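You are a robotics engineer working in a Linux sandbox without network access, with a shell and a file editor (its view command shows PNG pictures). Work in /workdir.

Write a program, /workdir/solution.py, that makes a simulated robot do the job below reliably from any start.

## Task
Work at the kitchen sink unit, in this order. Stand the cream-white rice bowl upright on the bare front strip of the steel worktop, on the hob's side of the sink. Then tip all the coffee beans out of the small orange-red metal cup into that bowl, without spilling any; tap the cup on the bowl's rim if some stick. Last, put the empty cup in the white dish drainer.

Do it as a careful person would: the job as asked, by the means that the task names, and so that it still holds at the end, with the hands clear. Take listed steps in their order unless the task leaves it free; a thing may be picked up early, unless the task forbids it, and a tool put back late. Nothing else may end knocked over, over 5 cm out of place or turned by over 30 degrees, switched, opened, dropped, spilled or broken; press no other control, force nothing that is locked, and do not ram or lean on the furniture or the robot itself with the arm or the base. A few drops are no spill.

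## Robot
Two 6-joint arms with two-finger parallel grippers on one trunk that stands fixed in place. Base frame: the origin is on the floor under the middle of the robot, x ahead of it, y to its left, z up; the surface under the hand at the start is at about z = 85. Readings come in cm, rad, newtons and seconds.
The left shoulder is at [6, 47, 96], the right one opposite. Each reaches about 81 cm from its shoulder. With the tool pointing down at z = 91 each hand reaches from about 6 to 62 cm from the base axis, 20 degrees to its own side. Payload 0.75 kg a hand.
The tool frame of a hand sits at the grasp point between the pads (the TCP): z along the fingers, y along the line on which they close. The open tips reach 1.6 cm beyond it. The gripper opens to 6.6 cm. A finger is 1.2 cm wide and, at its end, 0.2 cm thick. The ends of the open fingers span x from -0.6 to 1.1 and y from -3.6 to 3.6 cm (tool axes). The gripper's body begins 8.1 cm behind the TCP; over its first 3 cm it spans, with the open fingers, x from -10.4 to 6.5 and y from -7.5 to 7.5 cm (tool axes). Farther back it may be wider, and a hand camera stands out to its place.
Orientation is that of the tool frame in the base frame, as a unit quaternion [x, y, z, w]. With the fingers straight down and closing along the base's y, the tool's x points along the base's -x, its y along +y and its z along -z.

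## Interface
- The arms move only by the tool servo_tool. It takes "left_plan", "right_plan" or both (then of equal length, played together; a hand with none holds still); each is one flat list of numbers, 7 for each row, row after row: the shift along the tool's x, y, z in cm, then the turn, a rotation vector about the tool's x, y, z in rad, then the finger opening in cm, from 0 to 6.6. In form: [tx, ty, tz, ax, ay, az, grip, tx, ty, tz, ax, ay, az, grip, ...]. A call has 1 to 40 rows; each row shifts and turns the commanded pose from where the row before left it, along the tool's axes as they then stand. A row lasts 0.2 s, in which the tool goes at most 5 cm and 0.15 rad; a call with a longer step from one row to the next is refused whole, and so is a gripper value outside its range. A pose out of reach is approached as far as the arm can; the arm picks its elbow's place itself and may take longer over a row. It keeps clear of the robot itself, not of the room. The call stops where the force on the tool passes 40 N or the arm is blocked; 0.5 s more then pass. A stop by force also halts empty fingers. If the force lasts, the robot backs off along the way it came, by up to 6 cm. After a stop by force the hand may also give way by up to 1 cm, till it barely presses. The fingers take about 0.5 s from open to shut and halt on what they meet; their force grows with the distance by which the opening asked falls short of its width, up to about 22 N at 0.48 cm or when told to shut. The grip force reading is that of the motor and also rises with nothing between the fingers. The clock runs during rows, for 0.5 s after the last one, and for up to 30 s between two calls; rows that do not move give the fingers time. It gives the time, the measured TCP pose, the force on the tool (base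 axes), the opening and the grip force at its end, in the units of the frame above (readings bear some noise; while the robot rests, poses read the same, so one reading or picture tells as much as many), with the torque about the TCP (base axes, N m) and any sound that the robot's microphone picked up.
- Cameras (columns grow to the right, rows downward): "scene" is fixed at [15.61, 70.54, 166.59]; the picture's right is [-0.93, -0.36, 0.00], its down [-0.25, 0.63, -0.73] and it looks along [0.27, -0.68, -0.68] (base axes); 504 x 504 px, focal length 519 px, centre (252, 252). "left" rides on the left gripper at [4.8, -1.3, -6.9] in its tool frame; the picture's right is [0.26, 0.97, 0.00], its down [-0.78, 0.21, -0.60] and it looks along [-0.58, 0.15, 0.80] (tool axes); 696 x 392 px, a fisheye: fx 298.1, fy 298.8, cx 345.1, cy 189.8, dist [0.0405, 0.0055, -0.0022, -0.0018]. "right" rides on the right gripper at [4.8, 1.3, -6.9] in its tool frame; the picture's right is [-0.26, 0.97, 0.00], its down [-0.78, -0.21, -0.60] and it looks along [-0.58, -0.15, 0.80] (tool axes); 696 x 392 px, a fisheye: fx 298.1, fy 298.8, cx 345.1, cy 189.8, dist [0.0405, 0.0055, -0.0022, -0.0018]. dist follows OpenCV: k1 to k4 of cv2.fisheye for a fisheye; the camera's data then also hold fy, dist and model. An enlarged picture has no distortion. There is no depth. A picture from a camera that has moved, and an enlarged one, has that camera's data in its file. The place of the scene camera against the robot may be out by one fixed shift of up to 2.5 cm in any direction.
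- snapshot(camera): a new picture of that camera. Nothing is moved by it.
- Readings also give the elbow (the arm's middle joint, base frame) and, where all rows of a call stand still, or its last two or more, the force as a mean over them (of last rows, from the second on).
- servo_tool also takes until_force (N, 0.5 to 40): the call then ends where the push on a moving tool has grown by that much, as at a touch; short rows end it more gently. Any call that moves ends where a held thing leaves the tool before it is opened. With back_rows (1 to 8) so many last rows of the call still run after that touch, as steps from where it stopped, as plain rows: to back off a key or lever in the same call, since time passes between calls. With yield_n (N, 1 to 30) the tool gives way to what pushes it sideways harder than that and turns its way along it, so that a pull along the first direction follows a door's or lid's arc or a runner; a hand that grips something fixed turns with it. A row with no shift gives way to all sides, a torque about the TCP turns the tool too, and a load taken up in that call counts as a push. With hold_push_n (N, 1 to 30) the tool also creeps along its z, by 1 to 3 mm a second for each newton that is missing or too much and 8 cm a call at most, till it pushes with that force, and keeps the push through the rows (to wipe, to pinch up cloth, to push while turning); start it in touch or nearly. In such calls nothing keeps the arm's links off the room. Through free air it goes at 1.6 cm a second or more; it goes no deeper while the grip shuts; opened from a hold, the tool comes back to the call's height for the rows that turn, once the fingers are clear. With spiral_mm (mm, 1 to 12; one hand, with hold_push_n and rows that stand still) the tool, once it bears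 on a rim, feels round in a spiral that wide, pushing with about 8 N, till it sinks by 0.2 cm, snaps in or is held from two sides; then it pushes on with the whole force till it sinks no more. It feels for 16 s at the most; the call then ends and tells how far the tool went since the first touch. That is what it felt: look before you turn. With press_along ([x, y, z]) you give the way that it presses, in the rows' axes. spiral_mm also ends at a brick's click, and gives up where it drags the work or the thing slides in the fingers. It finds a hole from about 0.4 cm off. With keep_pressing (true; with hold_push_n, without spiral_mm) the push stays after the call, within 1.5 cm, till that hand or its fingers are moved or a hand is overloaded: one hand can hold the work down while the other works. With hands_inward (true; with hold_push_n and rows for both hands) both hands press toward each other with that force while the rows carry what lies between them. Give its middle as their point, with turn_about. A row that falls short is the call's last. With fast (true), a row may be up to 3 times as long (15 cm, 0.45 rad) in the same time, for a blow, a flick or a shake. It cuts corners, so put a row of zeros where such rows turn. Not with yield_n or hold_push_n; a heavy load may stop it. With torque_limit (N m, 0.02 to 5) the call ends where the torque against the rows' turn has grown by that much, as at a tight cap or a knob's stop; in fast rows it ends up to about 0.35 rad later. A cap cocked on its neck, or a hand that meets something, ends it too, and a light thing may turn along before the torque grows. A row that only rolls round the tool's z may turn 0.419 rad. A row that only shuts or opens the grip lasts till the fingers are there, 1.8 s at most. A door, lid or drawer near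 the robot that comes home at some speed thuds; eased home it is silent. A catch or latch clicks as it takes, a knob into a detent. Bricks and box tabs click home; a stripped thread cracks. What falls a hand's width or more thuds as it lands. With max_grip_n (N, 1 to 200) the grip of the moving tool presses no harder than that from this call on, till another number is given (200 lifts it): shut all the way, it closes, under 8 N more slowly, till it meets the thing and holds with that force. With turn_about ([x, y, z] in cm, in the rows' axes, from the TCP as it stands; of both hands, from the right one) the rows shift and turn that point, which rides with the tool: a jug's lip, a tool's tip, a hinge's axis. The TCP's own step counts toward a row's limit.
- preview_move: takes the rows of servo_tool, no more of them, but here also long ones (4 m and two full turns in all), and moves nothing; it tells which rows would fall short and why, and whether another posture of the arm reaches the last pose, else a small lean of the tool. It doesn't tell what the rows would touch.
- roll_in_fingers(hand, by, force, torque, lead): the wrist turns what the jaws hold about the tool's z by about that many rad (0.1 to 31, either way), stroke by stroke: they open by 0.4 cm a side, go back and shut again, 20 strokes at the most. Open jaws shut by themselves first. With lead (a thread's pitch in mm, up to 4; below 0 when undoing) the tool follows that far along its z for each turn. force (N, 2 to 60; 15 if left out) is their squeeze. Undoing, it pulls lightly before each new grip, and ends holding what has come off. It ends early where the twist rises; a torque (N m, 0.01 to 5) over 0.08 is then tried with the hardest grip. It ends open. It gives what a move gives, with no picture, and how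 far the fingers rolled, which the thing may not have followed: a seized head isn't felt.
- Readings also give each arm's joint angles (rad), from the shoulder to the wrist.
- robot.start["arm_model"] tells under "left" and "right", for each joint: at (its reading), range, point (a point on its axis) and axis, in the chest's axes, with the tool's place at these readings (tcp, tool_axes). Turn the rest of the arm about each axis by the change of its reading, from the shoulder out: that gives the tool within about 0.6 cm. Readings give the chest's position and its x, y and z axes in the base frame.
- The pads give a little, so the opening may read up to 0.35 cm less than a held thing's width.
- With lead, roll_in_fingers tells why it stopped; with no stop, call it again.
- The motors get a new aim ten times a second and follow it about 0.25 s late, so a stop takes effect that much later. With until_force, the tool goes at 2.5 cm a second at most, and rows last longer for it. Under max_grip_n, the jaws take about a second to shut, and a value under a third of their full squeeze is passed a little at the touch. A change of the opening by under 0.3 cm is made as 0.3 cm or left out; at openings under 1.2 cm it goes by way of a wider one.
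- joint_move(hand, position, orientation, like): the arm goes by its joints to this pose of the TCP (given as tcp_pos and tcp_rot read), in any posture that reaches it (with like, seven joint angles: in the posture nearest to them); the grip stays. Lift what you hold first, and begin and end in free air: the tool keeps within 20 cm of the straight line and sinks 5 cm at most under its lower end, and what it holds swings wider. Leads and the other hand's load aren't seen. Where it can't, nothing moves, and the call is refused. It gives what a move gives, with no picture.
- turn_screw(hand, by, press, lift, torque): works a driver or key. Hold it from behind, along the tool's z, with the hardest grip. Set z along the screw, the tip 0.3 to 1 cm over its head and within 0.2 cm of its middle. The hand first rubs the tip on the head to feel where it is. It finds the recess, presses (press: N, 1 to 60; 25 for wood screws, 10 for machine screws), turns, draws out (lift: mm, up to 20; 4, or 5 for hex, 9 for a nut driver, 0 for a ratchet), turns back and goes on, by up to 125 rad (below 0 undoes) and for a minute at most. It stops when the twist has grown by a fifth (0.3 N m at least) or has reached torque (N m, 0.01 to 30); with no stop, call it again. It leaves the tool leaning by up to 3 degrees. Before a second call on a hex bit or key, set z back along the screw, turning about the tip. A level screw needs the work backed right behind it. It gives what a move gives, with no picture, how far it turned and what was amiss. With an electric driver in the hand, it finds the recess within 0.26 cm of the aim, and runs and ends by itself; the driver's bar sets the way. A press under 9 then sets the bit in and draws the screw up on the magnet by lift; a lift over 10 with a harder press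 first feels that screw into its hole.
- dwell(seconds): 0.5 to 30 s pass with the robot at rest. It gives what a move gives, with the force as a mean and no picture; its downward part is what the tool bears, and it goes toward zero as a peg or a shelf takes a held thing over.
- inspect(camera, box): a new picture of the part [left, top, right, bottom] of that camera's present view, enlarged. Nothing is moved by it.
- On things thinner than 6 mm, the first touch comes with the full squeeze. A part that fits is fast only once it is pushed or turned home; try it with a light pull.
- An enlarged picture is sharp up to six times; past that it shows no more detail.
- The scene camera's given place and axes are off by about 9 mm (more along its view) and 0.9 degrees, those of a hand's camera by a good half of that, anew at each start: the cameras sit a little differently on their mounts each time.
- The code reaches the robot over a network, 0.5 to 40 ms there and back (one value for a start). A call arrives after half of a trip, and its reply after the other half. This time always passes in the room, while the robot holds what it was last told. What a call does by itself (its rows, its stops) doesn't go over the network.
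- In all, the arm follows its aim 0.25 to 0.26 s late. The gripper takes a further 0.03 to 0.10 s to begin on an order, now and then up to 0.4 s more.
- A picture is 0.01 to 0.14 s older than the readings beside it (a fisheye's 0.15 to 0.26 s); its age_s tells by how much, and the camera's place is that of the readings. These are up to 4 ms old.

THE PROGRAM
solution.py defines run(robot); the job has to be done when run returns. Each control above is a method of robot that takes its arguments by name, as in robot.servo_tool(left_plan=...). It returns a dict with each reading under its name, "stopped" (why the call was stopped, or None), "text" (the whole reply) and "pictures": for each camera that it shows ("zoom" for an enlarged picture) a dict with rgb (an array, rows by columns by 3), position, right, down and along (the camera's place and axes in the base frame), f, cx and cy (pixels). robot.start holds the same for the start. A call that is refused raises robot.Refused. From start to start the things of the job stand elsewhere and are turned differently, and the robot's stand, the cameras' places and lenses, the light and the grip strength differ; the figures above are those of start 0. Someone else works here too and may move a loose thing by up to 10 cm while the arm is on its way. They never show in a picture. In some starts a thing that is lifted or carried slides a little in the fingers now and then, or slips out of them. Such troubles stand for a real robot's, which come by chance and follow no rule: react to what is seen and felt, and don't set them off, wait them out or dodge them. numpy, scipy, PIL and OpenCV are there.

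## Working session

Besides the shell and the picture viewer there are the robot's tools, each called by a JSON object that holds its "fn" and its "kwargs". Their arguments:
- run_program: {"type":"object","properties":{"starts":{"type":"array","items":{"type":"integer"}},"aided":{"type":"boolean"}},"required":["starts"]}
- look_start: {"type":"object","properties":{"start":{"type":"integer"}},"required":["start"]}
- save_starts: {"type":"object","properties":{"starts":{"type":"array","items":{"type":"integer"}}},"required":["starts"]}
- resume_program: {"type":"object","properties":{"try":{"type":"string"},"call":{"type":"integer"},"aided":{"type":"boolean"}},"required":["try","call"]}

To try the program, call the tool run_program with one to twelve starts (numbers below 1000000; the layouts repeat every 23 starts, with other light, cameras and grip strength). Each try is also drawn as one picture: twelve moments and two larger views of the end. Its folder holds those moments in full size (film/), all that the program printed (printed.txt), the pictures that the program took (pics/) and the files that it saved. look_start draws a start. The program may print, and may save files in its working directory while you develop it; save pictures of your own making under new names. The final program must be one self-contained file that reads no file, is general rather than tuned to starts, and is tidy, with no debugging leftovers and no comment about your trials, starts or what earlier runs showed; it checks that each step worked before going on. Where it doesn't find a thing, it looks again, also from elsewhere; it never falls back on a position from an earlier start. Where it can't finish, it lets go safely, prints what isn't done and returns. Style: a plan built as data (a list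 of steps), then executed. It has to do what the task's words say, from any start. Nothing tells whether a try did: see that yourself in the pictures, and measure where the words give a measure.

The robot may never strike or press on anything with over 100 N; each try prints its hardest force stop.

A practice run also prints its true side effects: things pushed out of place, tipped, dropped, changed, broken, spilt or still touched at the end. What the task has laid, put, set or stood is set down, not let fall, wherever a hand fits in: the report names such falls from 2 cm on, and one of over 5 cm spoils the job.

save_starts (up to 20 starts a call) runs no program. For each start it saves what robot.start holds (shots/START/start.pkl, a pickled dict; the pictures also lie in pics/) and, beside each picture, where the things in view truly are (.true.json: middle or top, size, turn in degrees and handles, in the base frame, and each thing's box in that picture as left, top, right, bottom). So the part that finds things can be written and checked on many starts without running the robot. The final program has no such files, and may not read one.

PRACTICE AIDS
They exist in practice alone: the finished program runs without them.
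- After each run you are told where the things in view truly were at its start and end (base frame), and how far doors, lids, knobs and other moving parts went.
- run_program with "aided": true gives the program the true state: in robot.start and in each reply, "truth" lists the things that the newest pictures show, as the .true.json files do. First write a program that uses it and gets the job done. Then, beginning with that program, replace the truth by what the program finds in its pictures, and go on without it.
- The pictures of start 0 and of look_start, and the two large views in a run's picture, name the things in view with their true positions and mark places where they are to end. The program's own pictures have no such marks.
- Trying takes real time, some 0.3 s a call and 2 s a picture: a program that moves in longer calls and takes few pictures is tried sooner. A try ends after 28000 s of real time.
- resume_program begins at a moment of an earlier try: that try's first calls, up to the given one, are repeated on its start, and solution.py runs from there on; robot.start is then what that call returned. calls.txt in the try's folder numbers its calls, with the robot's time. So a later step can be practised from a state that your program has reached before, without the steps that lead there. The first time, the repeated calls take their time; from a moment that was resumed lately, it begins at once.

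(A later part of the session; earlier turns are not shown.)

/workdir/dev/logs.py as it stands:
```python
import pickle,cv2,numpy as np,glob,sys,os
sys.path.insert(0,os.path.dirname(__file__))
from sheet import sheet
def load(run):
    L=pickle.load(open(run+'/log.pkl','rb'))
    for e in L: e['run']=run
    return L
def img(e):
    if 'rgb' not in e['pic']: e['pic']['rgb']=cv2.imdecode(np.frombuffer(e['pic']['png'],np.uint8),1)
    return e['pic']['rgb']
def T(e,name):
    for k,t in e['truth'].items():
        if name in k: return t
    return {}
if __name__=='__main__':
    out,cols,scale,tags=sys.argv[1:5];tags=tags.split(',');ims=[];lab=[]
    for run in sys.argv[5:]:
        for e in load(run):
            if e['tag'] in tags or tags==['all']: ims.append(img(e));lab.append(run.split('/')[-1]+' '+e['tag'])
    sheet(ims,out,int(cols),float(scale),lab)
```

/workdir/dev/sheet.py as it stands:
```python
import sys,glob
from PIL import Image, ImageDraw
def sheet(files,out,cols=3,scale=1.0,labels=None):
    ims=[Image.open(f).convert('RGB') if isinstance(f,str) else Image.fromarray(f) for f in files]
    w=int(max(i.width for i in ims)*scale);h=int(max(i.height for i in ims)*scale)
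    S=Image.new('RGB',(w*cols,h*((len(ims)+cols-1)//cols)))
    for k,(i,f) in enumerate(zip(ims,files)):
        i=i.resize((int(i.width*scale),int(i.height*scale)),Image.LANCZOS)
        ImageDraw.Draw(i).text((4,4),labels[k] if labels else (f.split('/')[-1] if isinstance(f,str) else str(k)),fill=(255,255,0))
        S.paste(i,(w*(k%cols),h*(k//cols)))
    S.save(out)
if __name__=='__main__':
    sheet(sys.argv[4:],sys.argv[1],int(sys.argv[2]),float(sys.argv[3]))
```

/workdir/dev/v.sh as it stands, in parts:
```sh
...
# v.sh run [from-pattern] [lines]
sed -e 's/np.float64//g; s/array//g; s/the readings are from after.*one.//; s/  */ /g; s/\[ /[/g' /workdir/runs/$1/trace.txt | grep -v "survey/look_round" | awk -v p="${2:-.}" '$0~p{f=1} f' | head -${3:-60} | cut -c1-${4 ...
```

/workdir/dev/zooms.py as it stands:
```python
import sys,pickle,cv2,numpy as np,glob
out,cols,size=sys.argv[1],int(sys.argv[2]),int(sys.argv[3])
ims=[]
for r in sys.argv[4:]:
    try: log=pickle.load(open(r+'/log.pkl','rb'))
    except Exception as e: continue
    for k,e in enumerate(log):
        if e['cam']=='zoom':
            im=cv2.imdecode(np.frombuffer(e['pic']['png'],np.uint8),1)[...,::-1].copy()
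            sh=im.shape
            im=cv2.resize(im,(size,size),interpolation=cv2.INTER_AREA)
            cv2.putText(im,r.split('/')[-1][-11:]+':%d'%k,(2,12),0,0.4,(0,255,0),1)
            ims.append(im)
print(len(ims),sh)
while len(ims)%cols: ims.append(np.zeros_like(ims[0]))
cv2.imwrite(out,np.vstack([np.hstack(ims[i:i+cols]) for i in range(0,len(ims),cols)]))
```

{"fn": "run_program", "kwargs": {"starts": [13,2,20,42,43,44], "aided": true}}

```text
start 13: the program ran to its end; ended at 329 s after 222 calls; force stops 0; side effects: none; picture: runs/017_start13/film.png
truly, at the start (base frame, cm): rice bowl middle [51.0, 17.9, 89.0], turned 0.0 degrees; steel worktop top [32.0, -13.0, 85.0], turned 0.0 degrees; coffee bean cup middle [27.2, 19.8, 87.7], turned 137.0 degrees; dish drainer middle [54.7, 17.7, 90.1], turned 8.0 degrees; kitchen light switch middle [21.3, -63.3, 122.3], turned to 5.0 degrees (shut -5.0, open 5.0); induction hob power button middle [41.7, -27.2, 86.6], slid to -0.0 (shut 0.0, open 0.2); induction hob higher button middle [41.7, -22.2, 86.6], slid to -0.0 (shut 0.0, open 0.2); induction hob lower button middle [41.7, -18.2, 86.6], slid to -0.0 (shut 0.0, open 0.2); drip tub middle [54.7, 17.7, 89.6], turned 8.0 degrees
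truly, at the end (base frame, cm): rice bowl middle [33.2, -2.6, 88.0], turned -35.0 degrees; steel worktop top [32.0, -13.0, 85.0], turned 0.0 degrees; coffee bean cup middle [59.2, 16.8, 88.6], turned 103.0 degrees; dish drainer middle [54.7, 17.7, 90.1], turned 8.0 degrees; kitchen light switch middle [21.3, -63.3, 122.3], turned to 5.0 degrees (shut -5.0, open 5.0); induction hob power button middle [41.7, -27.2, 86.6], slid to -0.0 (shut 0.0, open 0.2); kitchen tap spout middle [58.8, 49.3, 97.7], turned to 0.0 degrees (shut -35.0, open 35.0); induction hob higher button middle [41.7, -22.2, 86.6], slid to -0.0 (shut 0.0, open 0.2); induction hob lower button middle [41.7, -18.2, 86.6], slid to -0.0 (shut 0.0, open 0.2)
truly, parts that move: kitchen light switch turns from -5 (shut) to 5 (open) degrees: 5 at the start, 5 to 5 on the way, 5 at the end; induction hob power button slides from 0 (shut) to 2 (open) mm: -0 at the start, -0 to -0 on the way, -0 at the end; induction hob higher button slides from 0 (shut) to 2 (open) mm: -0 at the start, -0 to -0 on the way, -0 at the end; induction hob lower button slides from 0 (shut) to 2 (open) mm: -0 at the start, -0 to -0 on the way, -0 at the end; kitchen tap spout turns from -35 (shut) to 35 (open) degrees: 0 at the start, 0 to 0 on the way, 0 at the end; kitchen tap lever turns from 0 (shut) to 25 (open) degrees: -0 at the start, -0 to -0 on the way, -0 at the end; window crescent latch turns from 0 (shut) to 170 (open) degrees: -0 at the start, -0 to -0 on the way, -0 at the end; kitchen tap heat collar turns from -40 (shut) to 40 (open) degrees: -0 at the start, -0 to -0 on the way, -0 at the end
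Trouble, trying to take the bowl: the right arm has no way to move the bowl.
The job is done.

start 2: the program ran to its end; ended at 406 s after 296 calls; force stops 0; side effects: none; picture: runs/017_start2/film.png
truly, at the start (base frame, cm): rice bowl middle [51.0, -7.1, 89.0], turned 0.0 degrees; steel worktop top [32.0, -38.0, 85.0], turned 0.0 degrees; coffee bean cup middle [28.2, -4.4, 87.5], turned 148.0 degrees; dish drainer middle [54.7, -7.3, 90.1], turned 8.0 degrees; induction hob lower button middle [41.7, -43.2, 86.6], slid to -0.0 (shut 0.0, open 0.2); induction hob higher button middle [41.7, -47.2, 86.6], slid to -0.0 (shut 0.0, open 0.2); kitchen tap spout middle [58.8, 24.3, 97.7], turned to 0.0 degrees (shut -35.0, open 35.0); drip tub middle [54.7, -7.3, 89.6], turned 8.0 degrees; induction hob power button middle [41.7, -52.2, 86.6], slid to -0.0 (shut 0.0, open 0.2)
truly, at the end (base frame, cm): rice bowl middle [32.3, -37.7, 88.0], turned -81.0 degrees; steel worktop top [32.0, -38.0, 85.0], turned 0.0 degrees; coffee bean cup middle [58.2, -9.4, 88.5], turned 108.0 degrees; dish drainer middle [54.7, -7.3, 90.1], turned 8.0 degrees; induction hob lower button middle [41.7, -43.2, 86.6], slid to -0.0 (shut 0.0, open 0.2); induction hob higher button middle [41.7, -47.2, 86.6], slid to -0.0 (shut 0.0, open 0.2); induction hob power button middle [41.7, -52.2, 86.6], slid to -0.0 (shut 0.0, open 0.2); kitchen tap spout middle [58.8, 24.3, 97.7], turned to 0.0 degrees (shut -35.0, open 35.0)
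truly, parts that move: induction hob lower button slides from 0 (shut) to 2 (open) mm: -0 at the start, -0 to -0 on the way, -0 at the end; induction hob higher button slides from 0 (shut) to 2 (open) mm: -0 at the start, -0 to -0 on the way, -0 at the end; kitchen tap spout turns from -35 (shut) to 35 (open) degrees: 0 at the start, 0 to 0 on the way, 0 at the end; induction hob power button slides from 0 (shut) to 2 (open) mm: -0 at the start, -0 to -0 on the way, -0 at the end; kitchen tap lever turns from 0 (shut) to 25 (open) degrees: -0 at the start, -0 to -0 on the way, -0 at the end; kitchen tap heat collar turns from -40 (shut) to 40 (open) degrees: -0 at the start, -0 to -0 on the way, -0 at the end; window crescent latch turns from 0 (shut) to 170 (open) degrees: -0 at the start, -0 to -0 on the way, -0 at the end
The job is done.

start 20: the program ran to its end; ended at 320 s after 231 calls; force stops 0; side effects: none; picture: runs/017_start20/film.png
truly, at the start (base frame, cm): rice bowl middle [51.0, -7.1, 89.0], turned 0.0 degrees; steel worktop top [32.0, -38.0, 85.0], turned 0.0 degrees; coffee bean cup middle [27.4, -17.2, 87.7], turned 9.0 degrees; dish drainer middle [54.7, -7.3, 90.1], turned 8.0 degrees; kitchen tap spout middle [58.8, 24.3, 97.7], turned to 0.0 degrees (shut -35.0, open 35.0); induction hob lower button middle [41.7, -43.2, 86.6], slid to -0.0 (shut 0.0, open 0.2); induction hob higher button middle [41.7, -47.2, 86.6], slid to -0.0 (shut 0.0, open 0.2); drip tub middle [54.7, -7.3, 89.6], turned 8.0 degrees
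truly, at the end (base frame, cm): rice bowl middle [32.9, -37.1, 88.0], turned -62.0 degrees; steel worktop top [32.0, -38.0, 85.0], turned 0.0 degrees; coffee bean cup middle [62.3, -10.4, 88.5], turned 34.0 degrees; dish drainer middle [54.7, -7.3, 90.1], turned 8.0 degrees; induction hob lower button middle [41.7, -43.2, 86.6], slid to -0.0 (shut 0.0, open 0.2); induction hob higher button middle [41.7, -47.2, 86.6], slid to -0.0 (shut 0.0, open 0.2); induction hob power button middle [41.7, -52.2, 86.6], slid to -0.0 (shut 0.0, open 0.2); kitchen tap spout middle [58.8, 24.3, 97.7], turned to 0.0 degrees (shut -35.0, open 35.0); kitchen light switch middle [21.3, -88.3, 122.3], turned to 5.0 degrees (shut -5.0, open 5.0)
truly, parts that move: kitchen tap spout turns from -35 (shut) to 35 (open) degrees: 0 at the start, 0 to 0 on the way, 0 at the end; induction hob lower button slides from 0 (shut) to 2 (open) mm: -0 at the start, -0 to -0 on the way, -0 at the end; induction hob higher button slides from 0 (shut) to 2 (open) mm: -0 at the start, -0 to -0 on the way, -0 at the end; induction hob power button slides from 0 (shut) to 2 (open) mm: -0 at the start, -0 to -0 on the way, -0 at the end; kitchen tap lever turns from 0 (shut) to 25 (open) degrees: -0 at the start, -0 to -0 on the way, -0 at the end; kitchen tap heat collar turns from -40 (shut) to 40 (open) degrees: -0 at the start, -0 to -0 on the way, -0 at the end; window crescent latch turns from 0 (shut) to 170 (open) degrees: -0 at the start, -0 to -0 on the way, -0 at the end; kitchen light switch turns from -5 (shut) to 5 (open) degrees: 5 at the start, 5 to 5 on the way, 5 at the end
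The job is done.

start 42: the program ran to its end; ended at 247 s after 186 calls; force stops 0; side effects: none; picture: runs/017_start42/film.png
truly, at the start (base frame, cm): rice bowl middle [51.0, -2.1, 89.0], turned 0.0 degrees; steel worktop top [32.0, -33.0, 85.0], turned 0.0 degrees; coffee bean cup middle [26.8, -18.7, 87.8], turned 86.0 degrees; dish drainer middle [54.7, -2.3, 90.1], turned 8.0 degrees; induction hob lower button middle [41.7, -38.2, 86.6], slid to -0.0 (shut 0.0, open 0.2); induction hob higher button middle [41.7, -42.2, 86.6], slid to -0.0 (shut 0.0, open 0.2); induction hob power button middle [41.7, -47.2, 86.6], slid to -0.0 (shut 0.0, open 0.2); kitchen tap spout middle [58.8, 29.3, 97.7], turned to 0.0 degrees (shut -35.0, open 35.0)
truly, at the end (base frame, cm): rice bowl middle [32.1, -38.8, 88.0], turned -78.0 degrees; steel worktop top [32.0, -33.0, 85.0], turned 0.0 degrees; coffee bean cup middle [59.4, -4.2, 88.5], turned 139.0 degrees; dish drainer middle [54.7, -2.3, 90.1], turned 8.0 degrees; induction hob higher button middle [41.7, -42.2, 86.6], slid to -0.0 (shut 0.0, open 0.2); induction hob power button middle [41.7, -47.2, 86.6], slid to -0.0 (shut 0.0, open 0.2); induction hob lower button middle [41.7, -38.2, 86.6], slid to -0.0 (shut 0.0, open 0.2); kitchen light switch middle [21.3, -83.3, 122.3], turned to 5.0 degrees (shut -5.0, open 5.0); kitchen tap spout middle [58.8, 29.3, 97.7], turned to 0.0 degrees (shut -35.0, open 35.0)
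truly, parts that move: induction hob lower button slides from 0 (shut) to 2 (open) mm: -0 at the start, -0 to -0 on the way, -0 at the end; induction hob higher button slides from 0 (shut) to 2 (open) mm: -0 at the start, -0 to -0 on the way, -0 at the end; induction hob power button slides from 0 (shut) to 2 (open) mm: -0 at the start, -0 to -0 on the way, -0 at the end; kitchen tap spout turns from -35 (shut) to 35 (open) degrees: 0 at the start, 0 to 0 on the way, 0 at the end; kitchen tap lever turns from 0 (shut) to 25 (open) degrees: -0 at the start, -0 to -0 on the way, -0 at the end; kitchen tap heat collar turns from -40 (shut) to 40 (open) degrees: -0 at the start, -0 to -0 on the way, -0 at the end; window crescent latch turns from 0 (shut) to 170 (open) degrees: -0 at the start, -0 to -0 on the way, -0 at the end; kitchen light switch turns from -5 (shut) to 5 (open) degrees: 5 at the start, 5 to 5 on the way, 5 at the end
The job is done.

start 43: the program ran to its end; ended at 256 s after 184 calls; force stops 0; side effects: none; picture: runs/017_start43/film.png
truly, at the start (base frame, cm): rice bowl middle [51.0, -7.1, 89.0], turned 0.0 degrees; steel worktop top [32.0, -38.0, 85.0], turned 0.0 degrees; coffee bean cup middle [27.4, -17.2, 87.7], turned 9.0 degrees; dish drainer middle [54.7, -7.3, 90.1], turned 8.0 degrees; kitchen tap spout middle [58.8, 24.3, 97.7], turned to 0.0 degrees (shut -35.0, open 35.0); dish cloth middle [68.2, 56.4, 90.5], its own corners [[60.1, 49.6, 85.3], [73.9, 48.5, 85.3], [75.7, 62.7, 88.5], [62.0, 62.8, 87.4]], 61% lying open; kitchen tap lever middle [70.7, 26.0, 103.6], turned to -0.0 degrees (shut 0.0, open 25.0); induction hob lower button middle [41.7, -43.2, 86.6], slid to -0.0 (shut 0.0,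 open 0.2); induction hob higher button middle [41.7, -47.2, 86.6], slid to -0.0 (shut 0.0, open 0.2); steel scourer middle [73.7, 39.5, 87.2], turned 9.0 degrees
truly, at the end (base frame, cm): rice bowl middle [32.6, -37.8, 88.0], turned -71.0 degrees; steel worktop top [32.0, -38.0, 85.0], turned 0.0 degrees; coffee bean cup middle [62.9, -8.8, 88.5], turned -22.0 degrees; dish drainer middle [54.7, -7.3, 90.1], turned 8.0 degrees; induction hob lower button middle [41.7, -43.2, 86.6], slid to -0.0 (shut 0.0, open 0.2); induction hob higher button middle [41.7, -47.2, 86.6], slid to -0.0 (shut 0.0, open 0.2); induction hob power button middle [41.7, -52.2, 86.6], slid to -0.0 (shut 0.0, open 0.2); kitchen tap spout middle [58.8, 24.3, 97.7], turned to 0.0 degrees (shut -35.0, open 35.0); kitchen light switch middle [21.3, -88.3, 122.3], turned to 5.0 degrees (shut -5.0, open 5.0)
truly, parts that move: kitchen tap spout turns from -35 (shut) to 35 (open) degrees: 0 at the start, 0 to 0 on the way, 0 at the end; kitchen tap lever turns from 0 (shut) to 25 (open) degrees: -0 at the start, -0 to -0 on the way, -0 at the end; induction hob lower button slides from 0 (shut) to 2 (open) mm: -0 at the start, -0 to -0 on the way, -0 at the end; induction hob higher button slides from 0 (shut) to 2 (open) mm: -0 at the start, -0 to -0 on the way, -0 at the end; induction hob power button slides from 0 (shut) to 2 (open) mm: -0 at the start, -0 to -0 on the way, -0 at the end; kitchen tap heat collar turns from -40 (shut) to 40 (open) degrees: -0 at the start, -0 to -0 on the way, -0 at the end; window crescent latch turns from 0 (shut) to 170 (open) degrees: -0 at the start, -0 to -0 on the way, -0 at the end; kitchen light switch turns from -5 (shut) to 5 (open) degrees: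 5 at the start, 5 to 5 on the way, 5 at the end
The job is done.

start 44: the program ran to its end; ended at 401 s after 294 calls; force stops 0; side effects: none; picture: runs/017_start44/film.png
truly, at the start (base frame, cm): rice bowl middle [51.0, -2.1, 89.0], turned 0.0 degrees; steel worktop top [32.0, -33.0, 85.0], turned 0.0 degrees; coffee bean cup middle [29.1, -14.4, 87.5], turned 95.0 degrees; dish drainer middle [54.7, -2.3, 90.1], turned 8.0 degrees; induction hob lower button middle [41.7, -38.2, 86.6], slid to -0.0 (shut 0.0, open 0.2); kitchen tap spout middle [58.8, 29.3, 97.7], turned to 0.0 degrees (shut -35.0, open 35.0); induction hob higher button middle [41.7, -42.2, 86.6], slid to -0.0 (shut 0.0, open 0.2); induction hob power button middle [41.7, -47.2, 86.6], slid to -0.0 (shut 0.0, open 0.2); drip tub middle [54.7, -2.3, 89.6], turned 8.0 degrees
truly, at the end (base frame, cm): rice bowl middle [32.2, -35.5, 88.0], turned -61.0 degrees; steel worktop top [32.0, -33.0, 85.0], turned 0.0 degrees; coffee bean cup middle [57.7, -3.1, 88.6], turned 78.0 degrees; dish drainer middle [54.7, -1.9, 90.1], turned 8.0 degrees; induction hob higher button middle [41.7, -42.2, 86.6], slid to -0.0 (shut 0.0, open 0.2); induction hob power button middle [41.7, -47.2, 86.6], slid to -0.0 (shut 0.0, open 0.2); induction hob lower button middle [41.7, -38.2, 86.6], slid to -0.0 (shut 0.0, open 0.2); kitchen tap spout middle [58.8, 29.3, 97.7], turned to 0.0 degrees (shut -35.0, open 35.0)
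truly, parts that move: induction hob lower button slides from 0 (shut) to 2 (open) mm: -0 at the start, -0 to -0 on the way, -0 at the end; kitchen tap spout turns from -35 (shut) to 35 (open) degrees: 0 at the start, 0 to 0 on the way, 0 at the end; induction hob higher button slides from 0 (shut) to 2 (open) mm: -0 at the start, -0 to -0 on the way, -0 at the end; induction hob power button slides from 0 (shut) to 2 (open) mm: -0 at the start, -0 to -0 on the way, -0 at the end; kitchen tap lever turns from 0 (shut) to 25 (open) degrees: -0 at the start, -0 to -0 on the way, -0 at the end; kitchen tap heat collar turns from -40 (shut) to 40 (open) degrees: -0 at the start, -0 to -0 on the way, -0 at the end; window crescent latch turns from 0 (shut) to 170 (open) degrees: -0 at the start, -0 to -0 on the way, -0 at the end
The job is done.
```

```bash
cd /workdir && for r in 13 2 20 42 43 44; do echo == $r; grep -E "HELD bowl|TOUCH|BEANS|PLAN tap" runs/017_start$r/trace.txt | sed -e 's/np.float64//g; s/array//g; s/  */ /g' | cut -c1-150; grep "pour/tap" runs/017_start$r/trace.txt | grep -o " B \[[^C]*" | uniq | tr '\n' ' '; echo; done; python3 dev/zooms.py /tmp/z.png 6 210 runs/017*; python3 dev/logs.py /tmp/s.png 3 0.6 take_bowl/check_grip runs/017*
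```

```text
== 13
 HELD bowl [0.23 5.3 0.95] lean 17 tilt 7 mid [ 50.61 18.2 101.75] true [48.9, 17.5, 101.8] 6
 HELD bowl [0.67 5.34 0.67] lean 19 tilt 4 mid [32.92 -1.48 99.3 ] true [31.5, -1.6, 99.1] 7
 TOUCH 0.19
 BEANS_IN_CUP False
 TOUCH -0.02
 BEANS_IN_BOWL True [ 4.51 8.3 12.34 20.61 112.21]

== 2
 HELD bowl [ 0.01 -5.25 0.61] lean 20 tilt 1 mid [ 48.5 -7.37 101.18] true [49.8, -8.2, 101.2] 1
 HELD bowl [ 0. -5.47 0.88] lean 19 tilt 4 mid [ 30.64 -36.63 99.59] true [31.2, -36.9, 99.7] 3
 TOUCH -0.36
 BEANS_IN_CUP True
 PLAN tap right 0.0s (([ 33.99, -40.95, 93.07]), '-50/54')
 BEANS_IN_CUP True
 PLAN tap right 0.0s (([ 33.55, -40.41, 92.47]), '-50/73')
 BEANS_IN_CUP False
 TOUCH -0.30
 BEANS_IN_BOWL True [ 6.62 10.74 14.34 19.52 101.51]
 B [32.2, -37.7, 88.0] 0   B [32.3, -37.7, 88.0] 0  
== 20
 HELD bowl [ 0.05 -5.18 1.05] lean 20 tilt 1 mid [ 48.57 -6.76 100.85] true [50.0, -8.0, 100.6] 1
 HELD bowl [-0.08 -4.71 5.85] lean 43 tilt 20 mid [ 30.82 -36.27 94.54] true [31.3, -37.2, 98.7] 2
 TOUCH -1.27
 BEANS_IN_CUP True
 PLAN tap right 0.0s (([ 36.46, -39.84, 93.61]), '-40/40')
 BEANS_IN_CUP False
 TOUCH 0.46
 BEANS_IN_BOWL True [ 2.5 4.61 7.74 13.03 83.33]
 B [32.9, -37.1, 88.0] 0  
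== 42
 HELD bowl [ 0.03 -5.22 0.59] lean 20 tilt 1 mid [ 48.51 -1.81 100.88] true [49.7, -3.3, 101.1] 2
 HELD bowl [-0.26 -5.21 0.75] lean 20 tilt 3 mid [ 30.9 -36.38 99.39] true [31.2, -37.5, 99.4] 3
 TOUCH -0.13
 BEANS_IN_CUP False
 TOUCH -0.62
 BEANS_IN_BOWL True [ 4.19 7.07 11.38 17.8 112.24]

== 43
 HELD bowl [ 0.17 -5.73 1.42] lean 17 tilt 4 mid [ 49.19 -6.33 100.47] true [49.7, -8.3, 101.2] 2
 HELD bowl [ 0.07 -5.73 1.11] lean 20 tilt 4 mid [ 31.21 -36.34 99.42] true [31.2, -37.1, 99.6] 3
 TOUCH -0.38
 BEANS_IN_CUP False
 TOUCH -0.26
 BEANS_IN_BOWL True [ 2.69 5.37 9.57 16.56 66.24]

== 44
 HELD bowl [ 0.07 -5.72 2.58] lean 19 tilt 3 mid [50.34 -2.98 99.4 ] true [49.8, -2.9, 100.1] 0
 HELD bowl [-0.14 -5.84 3.13] lean 15 tilt 7 mid [ 31.95 -35.81 97.64] true [31.3, -34.6, 98.6] 6
 TOUCH -1.12
 BEANS_IN_CUP True
 PLAN tap right 0.0s (([ 36.18, -39.69, 93.57]), '-40/59')
 BEANS_IN_CUP True
 PLAN tap right 0.0s (([ 36.04, -41.09, 94.54]), '-50/61')
 BEANS_IN_CUP False
 TOUCH -0.12
 BEANS_IN_BOWL True [ 3.9 7.22 11.87 17.83 77. ]
 B [32.2, -35.5, 88.0] 0  
11 (696, 696, 3)
```

View /tmp/z.png

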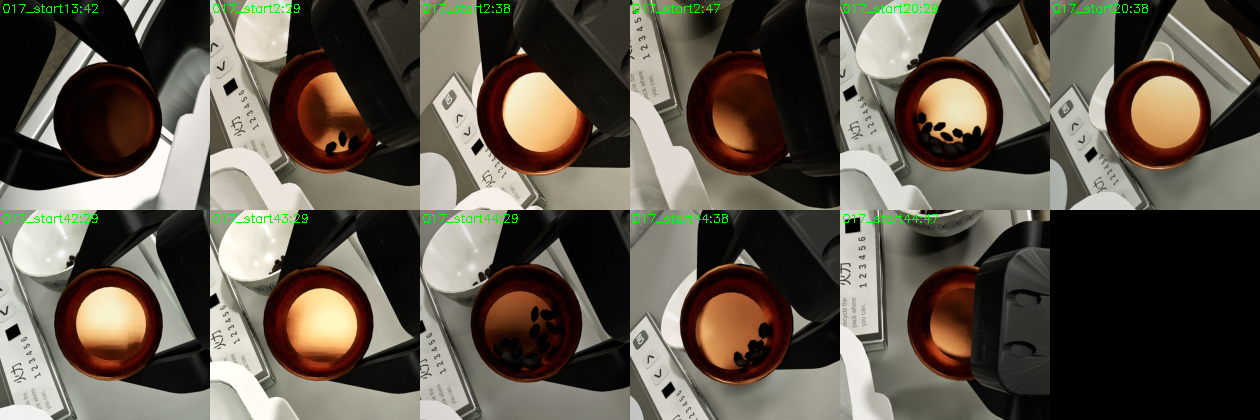

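View /tmp/s.png

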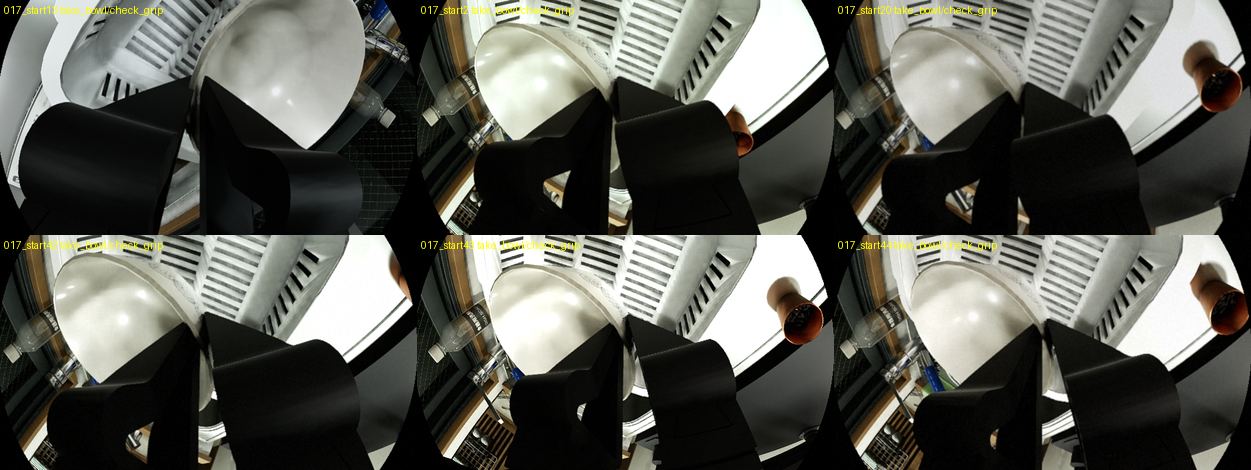

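```bash
cd /workdir; wc -l src/*.py dev/*.py; cat src/00_head.py src/10_geom.py
```

```text
    61 src/00_head.py
   144 src/10_geom.py
   282 src/15_sight.py
   228 src/20_arm.py
   216 src/30_kitchen.py
   350 src/40_job.py
   158 dev/aided.py
    19 dev/b1.py
    18 dev/b2.py
    23 dev/b3.py
    11 dev/b4.py
    30 dev/base0.py
    50 dev/base1.py
    47 dev/cal1.py
    48 dev/cal2.py
    13 dev/cal3.py
    12 dev/cal4.py
    29 dev/cal5.py
    30 dev/cam.py
    25 dev/des.py
    25 dev/devhooks.py
    19 dev/e1.py
   217 dev/e2.py
    12 dev/e3.py
     7 dev/e4.py
     9 dev/ed.py
    28 dev/errfit.py
    62 dev/hooks.py
    37 dev/kin.py
     7 dev/lib.py
    20 dev/logs.py
    29 dev/p1.py
     6 dev/p2.py
    12 dev/p_beans.py
     6 dev/p_tap.py
    14 dev/pv.py
    13 dev/sheet.py
    16 dev/survey.py
    13 dev/t1.py
    35 dev/t2.py
    30 dev/t3.py
     9 dev/t5.py
    21 dev/t6.py
    21 dev/t7.py
    31 dev/t8.py
    12 dev/t9.py
    24 dev/tr.py
    10 dev/two.py
    16 dev/zooms.py
  2555 total
"""Stand the rice bowl on the worktop, pour the coffee beans into it, put the cup in the drainer.

The job is the list PLAN at the end of this file. Lengths are in cm and angles in degrees unless
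noted; places are in the robot's base frame. A vessel's frame lies at the middle of its mouth.
"""
import itertools
from collections import Counter
from functools import cached_property, partial
from typing import Callable, NamedTuple

import cv2
import numpy as np
from scipy import ndimage
from scipy.optimize import least_squares
from scipy.signal import fftconvolve
from scipy.spatial.transform import Rotation

# Sizes of the kitchen's things.
WORKTOP_Z = 85.0
CUP_HEIGHT, CUP_RIM_R, CUP_FOOT_R = 5.1, 2.92, 2.28
BOWL_HEIGHT, BOWL_RIM_R, BOWL_FOOT_R = 5.9, 5.75, 2.3
BOWL_WALL_LEAN = 23
DRAINER_TOP_Z, DRAINER_FLOOR_Z = 94.6, 86.1
DRAINER_OUTSIDE = (17.7, 14.55, 5.8)    # half length, half width, corner radius
DRAINER_INSIDE = (15.6, 12.6, 4.0)
DRAINER_TAB = (1.05, 5.8)               # overhang and half width of the tab at either end
HOB_TOP_Z, HOB_RING_R = 86.6, 11.3
STRIP_FROM_HOB = (-25.0, 2.8)           # from the middle of the hob's ring to that of the strip
STRIP_LEEWAY = (3.5, 28.0)              # how far from that middle the bowl stands wholly on it

# How the things are held.
OPEN = 6.6
OPENING = {"bowl": 3.5, "cup": OPEN}    # of the fingers, as they come to a thing and leave it
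PINCH_POINT = (-5.35, 0.0, -0.85)       # the TCP in the bowl's frame
CUP_GRIP_DEPTH, CUP_GRIP_LEAN = 1.8, 55
LEAST_GAP = {"bowl": 0.12, "cup": 3.0}  # with the fingers nearer than this the thing is gone
TRAVEL_Z, CARRY_Z = 99.5, 103.0         # TCP heights that clear the drainer: bare, and with a load
POUR_TILT = 130
UPRIGHT_TILT = 10                       # the most that a thing may seem to lean and count as upright

MAP_STEP = 0.25
MOVE_RANGE = 14.0                       # how far from its last place a thing is first sought
ZOOM_MARGIN = 1.8                       # width of an enlarged picture of the cup, in widths of the cup
UP = np.array([0.0, 0.0, 1.0])

# Pixels of a hand camera that the fingers leave free: when empty, and to either side of the cup.
FREE_PIXELS = ((348, 95),)
PIXELS_BESIDE_CUP = ((155, 72), (541, 72))

# Poses of the right hand for a look round (x, y, z, yaw, lean, roll); the left one mirrors them.
ROUND = ((30, -22, 112, 0, 0, 0), (33, -4, 109, 30, 12, 0), (31, -13, 106, 0, 35, -60),
         (32, -28, 109, 10, 40, -110), (46, -18, 111, 20, 30, -110), (46, -25, 107, 40, 45, -110),
         (35, -26, 108, 100, 30, 50), (25, -22, 109, 80, 40, 100), (31, -13, 106, 40, 45, 100),
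         (48, -6, 105, 45, 20, 0), (33, -8, 104, 50, -8, 0))
PARKED = (24, -44, 116, 0, 0, 0)


class Trouble(Exception):
    """A step did not work out; the message says what was seen or felt."""


# ---------------------------------------------------------------- geometry

class Pose(NamedTuple):
    """Place and axes (the columns of a matrix) of a frame."""
    p: np.ndarray
    R: np.ndarray

    def shifted(self, by):
        return Pose(self.p + by, self.R)

    def lifted(self, by):
        return self.shifted(by * UP)

    def at_least(self, z):
        return self.lifted(max(0.0, z - self.p[2]))

    def backed(self, distance):
        return self.shifted(-distance * self.R[:, 2])

    def then(self, local):
        return Pose(self.to_world(local.p), self.R @ local.R)

    def inverse(self):
        return Pose(-self.p @ self.R, self.R.T)

    def to_world(self, points):
        return self.p + np.asarray(points) @ self.R.T

    def to_local(self, points):
        return (np.asarray(points) - self.p) @ self.R


def sin(angle):
    return np.sin(np.radians(angle))


def cos(angle):
    return np.cos(np.radians(angle))


def norm(v):
    return np.linalg.norm(v, axis=-1)


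def unit(v):
    return v / np.maximum(np.linalg.norm(v, axis=-1, keepdims=True), 1e-9)


def flat(v):
    return np.array([v[0], v[1], 0.0])


def at_height(v, z):
    return np.array([v[0], v[1], z])


def bearing(v):
    return np.degrees(np.arctan2(v[1], v[0]))


def angle_between(a, b):
    return np.degrees(np.arccos(np.clip(unit(a) @ unit(b), -1, 1)))


def rot_z(a):
    return np.array([[cos(a), -sin(a), 0], [sin(a), cos(a), 0], [0, 0, 1]])


def rot_y(a):
    return np.array([[cos(a), 0, sin(a)], [0, 1, 0], [-sin(a), 0, cos(a)]])


def turn(rotation_vector):
    return cv2.Rodrigues(np.asarray(rotation_vector, float))[0]


def turn_between(a, b):
    """The smallest rotation that takes direction a to direction b."""
    return turn(unit(np.cross(a, b)) * np.radians(angle_between(a, b)))


def tool_axes(yaw, lean, roll=0.0):
    """Fingers down, then swung forward by lean toward the bearing yaw, then rolled."""
    return rot_z(yaw) @ rot_y(180 - lean) @ rot_z(roll)


def line(start, end, step, swing):
    """Poses from start (left out) to end, at most step cm and swing rad apart."""
    spin = Rotation.from_matrix(start.R.T @ end.R).as_rotvec()
    n = max(1, int(np.ceil(max(norm(end.p - start.p) / step, norm(spin) / swing))))
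    return [Pose(start.p + (end.p - start.p) * k / n, start.R @ turn(spin * k / n))
            for k in range(1, n + 1)]


def best_of(options):
    """Of (merit, choice) pairs the choice with the highest merit; None if there are none."""
    return max(options, key=lambda option: option[0], default=(0, None))[1]


def block(*spans):
    """A grid of points that fills a box."""
    axes = [np.linspace(a, b, int((b - a) / 1.5) + 2) for a, b in spans]
    return np.stack(np.meshgrid(*axes), -1).reshape(-1, 3)


def ring(radius, z=0.0, count=72):
    a = np.linspace(0, 360, count, endpoint=False)
    return np.c_[radius * cos(a), radius * sin(a), np.full(count, z)]


def rounded_box(shape, count=160):
    """Points spread evenly round a rounded rectangle about the origin."""
    corners = ring(shape[2], count=40) @ rot_z(4.5).T
    corners += np.sign(corners) * (shape[0] - shape[2], shape[1] - shape[2], 0)
    corners = np.vstack([corners, corners[0]])
    run = np.r_[0, np.cumsum(norm(np.diff(corners, axis=0)))]
    return np.stack([np.interp(np.linspace(0, run[-1], count, endpoint=False), run, c) for c in corners.T], 1)


def rounded_box_distance(points, shape):
    """Signed level distance of points from a rounded rectangle about the origin."""
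    q = np.abs(points[:, :2]) - np.array(shape[:2]) + shape[2]
    return norm(np.maximum(q, 0)) + np.minimum(q.max(1), 0) - shape[2]


def clearance(beside, above):
    """The least distance of points from a solid, given how far each is beside and above it."""
    gap = np.hypot(np.maximum(beside, 0), np.maximum(above, 0))
    return np.where(gap > 0, gap, np.maximum(beside, above)).min()


def tilt(pose):
    return angle_between(pose.R[:, 2], UP)


def lowest(pose, points):
    return pose.to_world(points)[:, 2].min()


FINGERTIPS = block((-0.6, 0.6), (-2.7, 2.7), (1.6, 1.6))
SHELLS = {
    "bowl": np.vstack([ring(BOWL_RIM_R, 0, 24), ring(4.2, -3.7, 24), ring(BOWL_FOOT_R, -BOWL_HEIGHT, 24)]),
    "cup": np.vstack([ring(CUP_RIM_R, 0, 24), ring(CUP_FOOT_R, -CUP_HEIGHT, 24)]),
}
```

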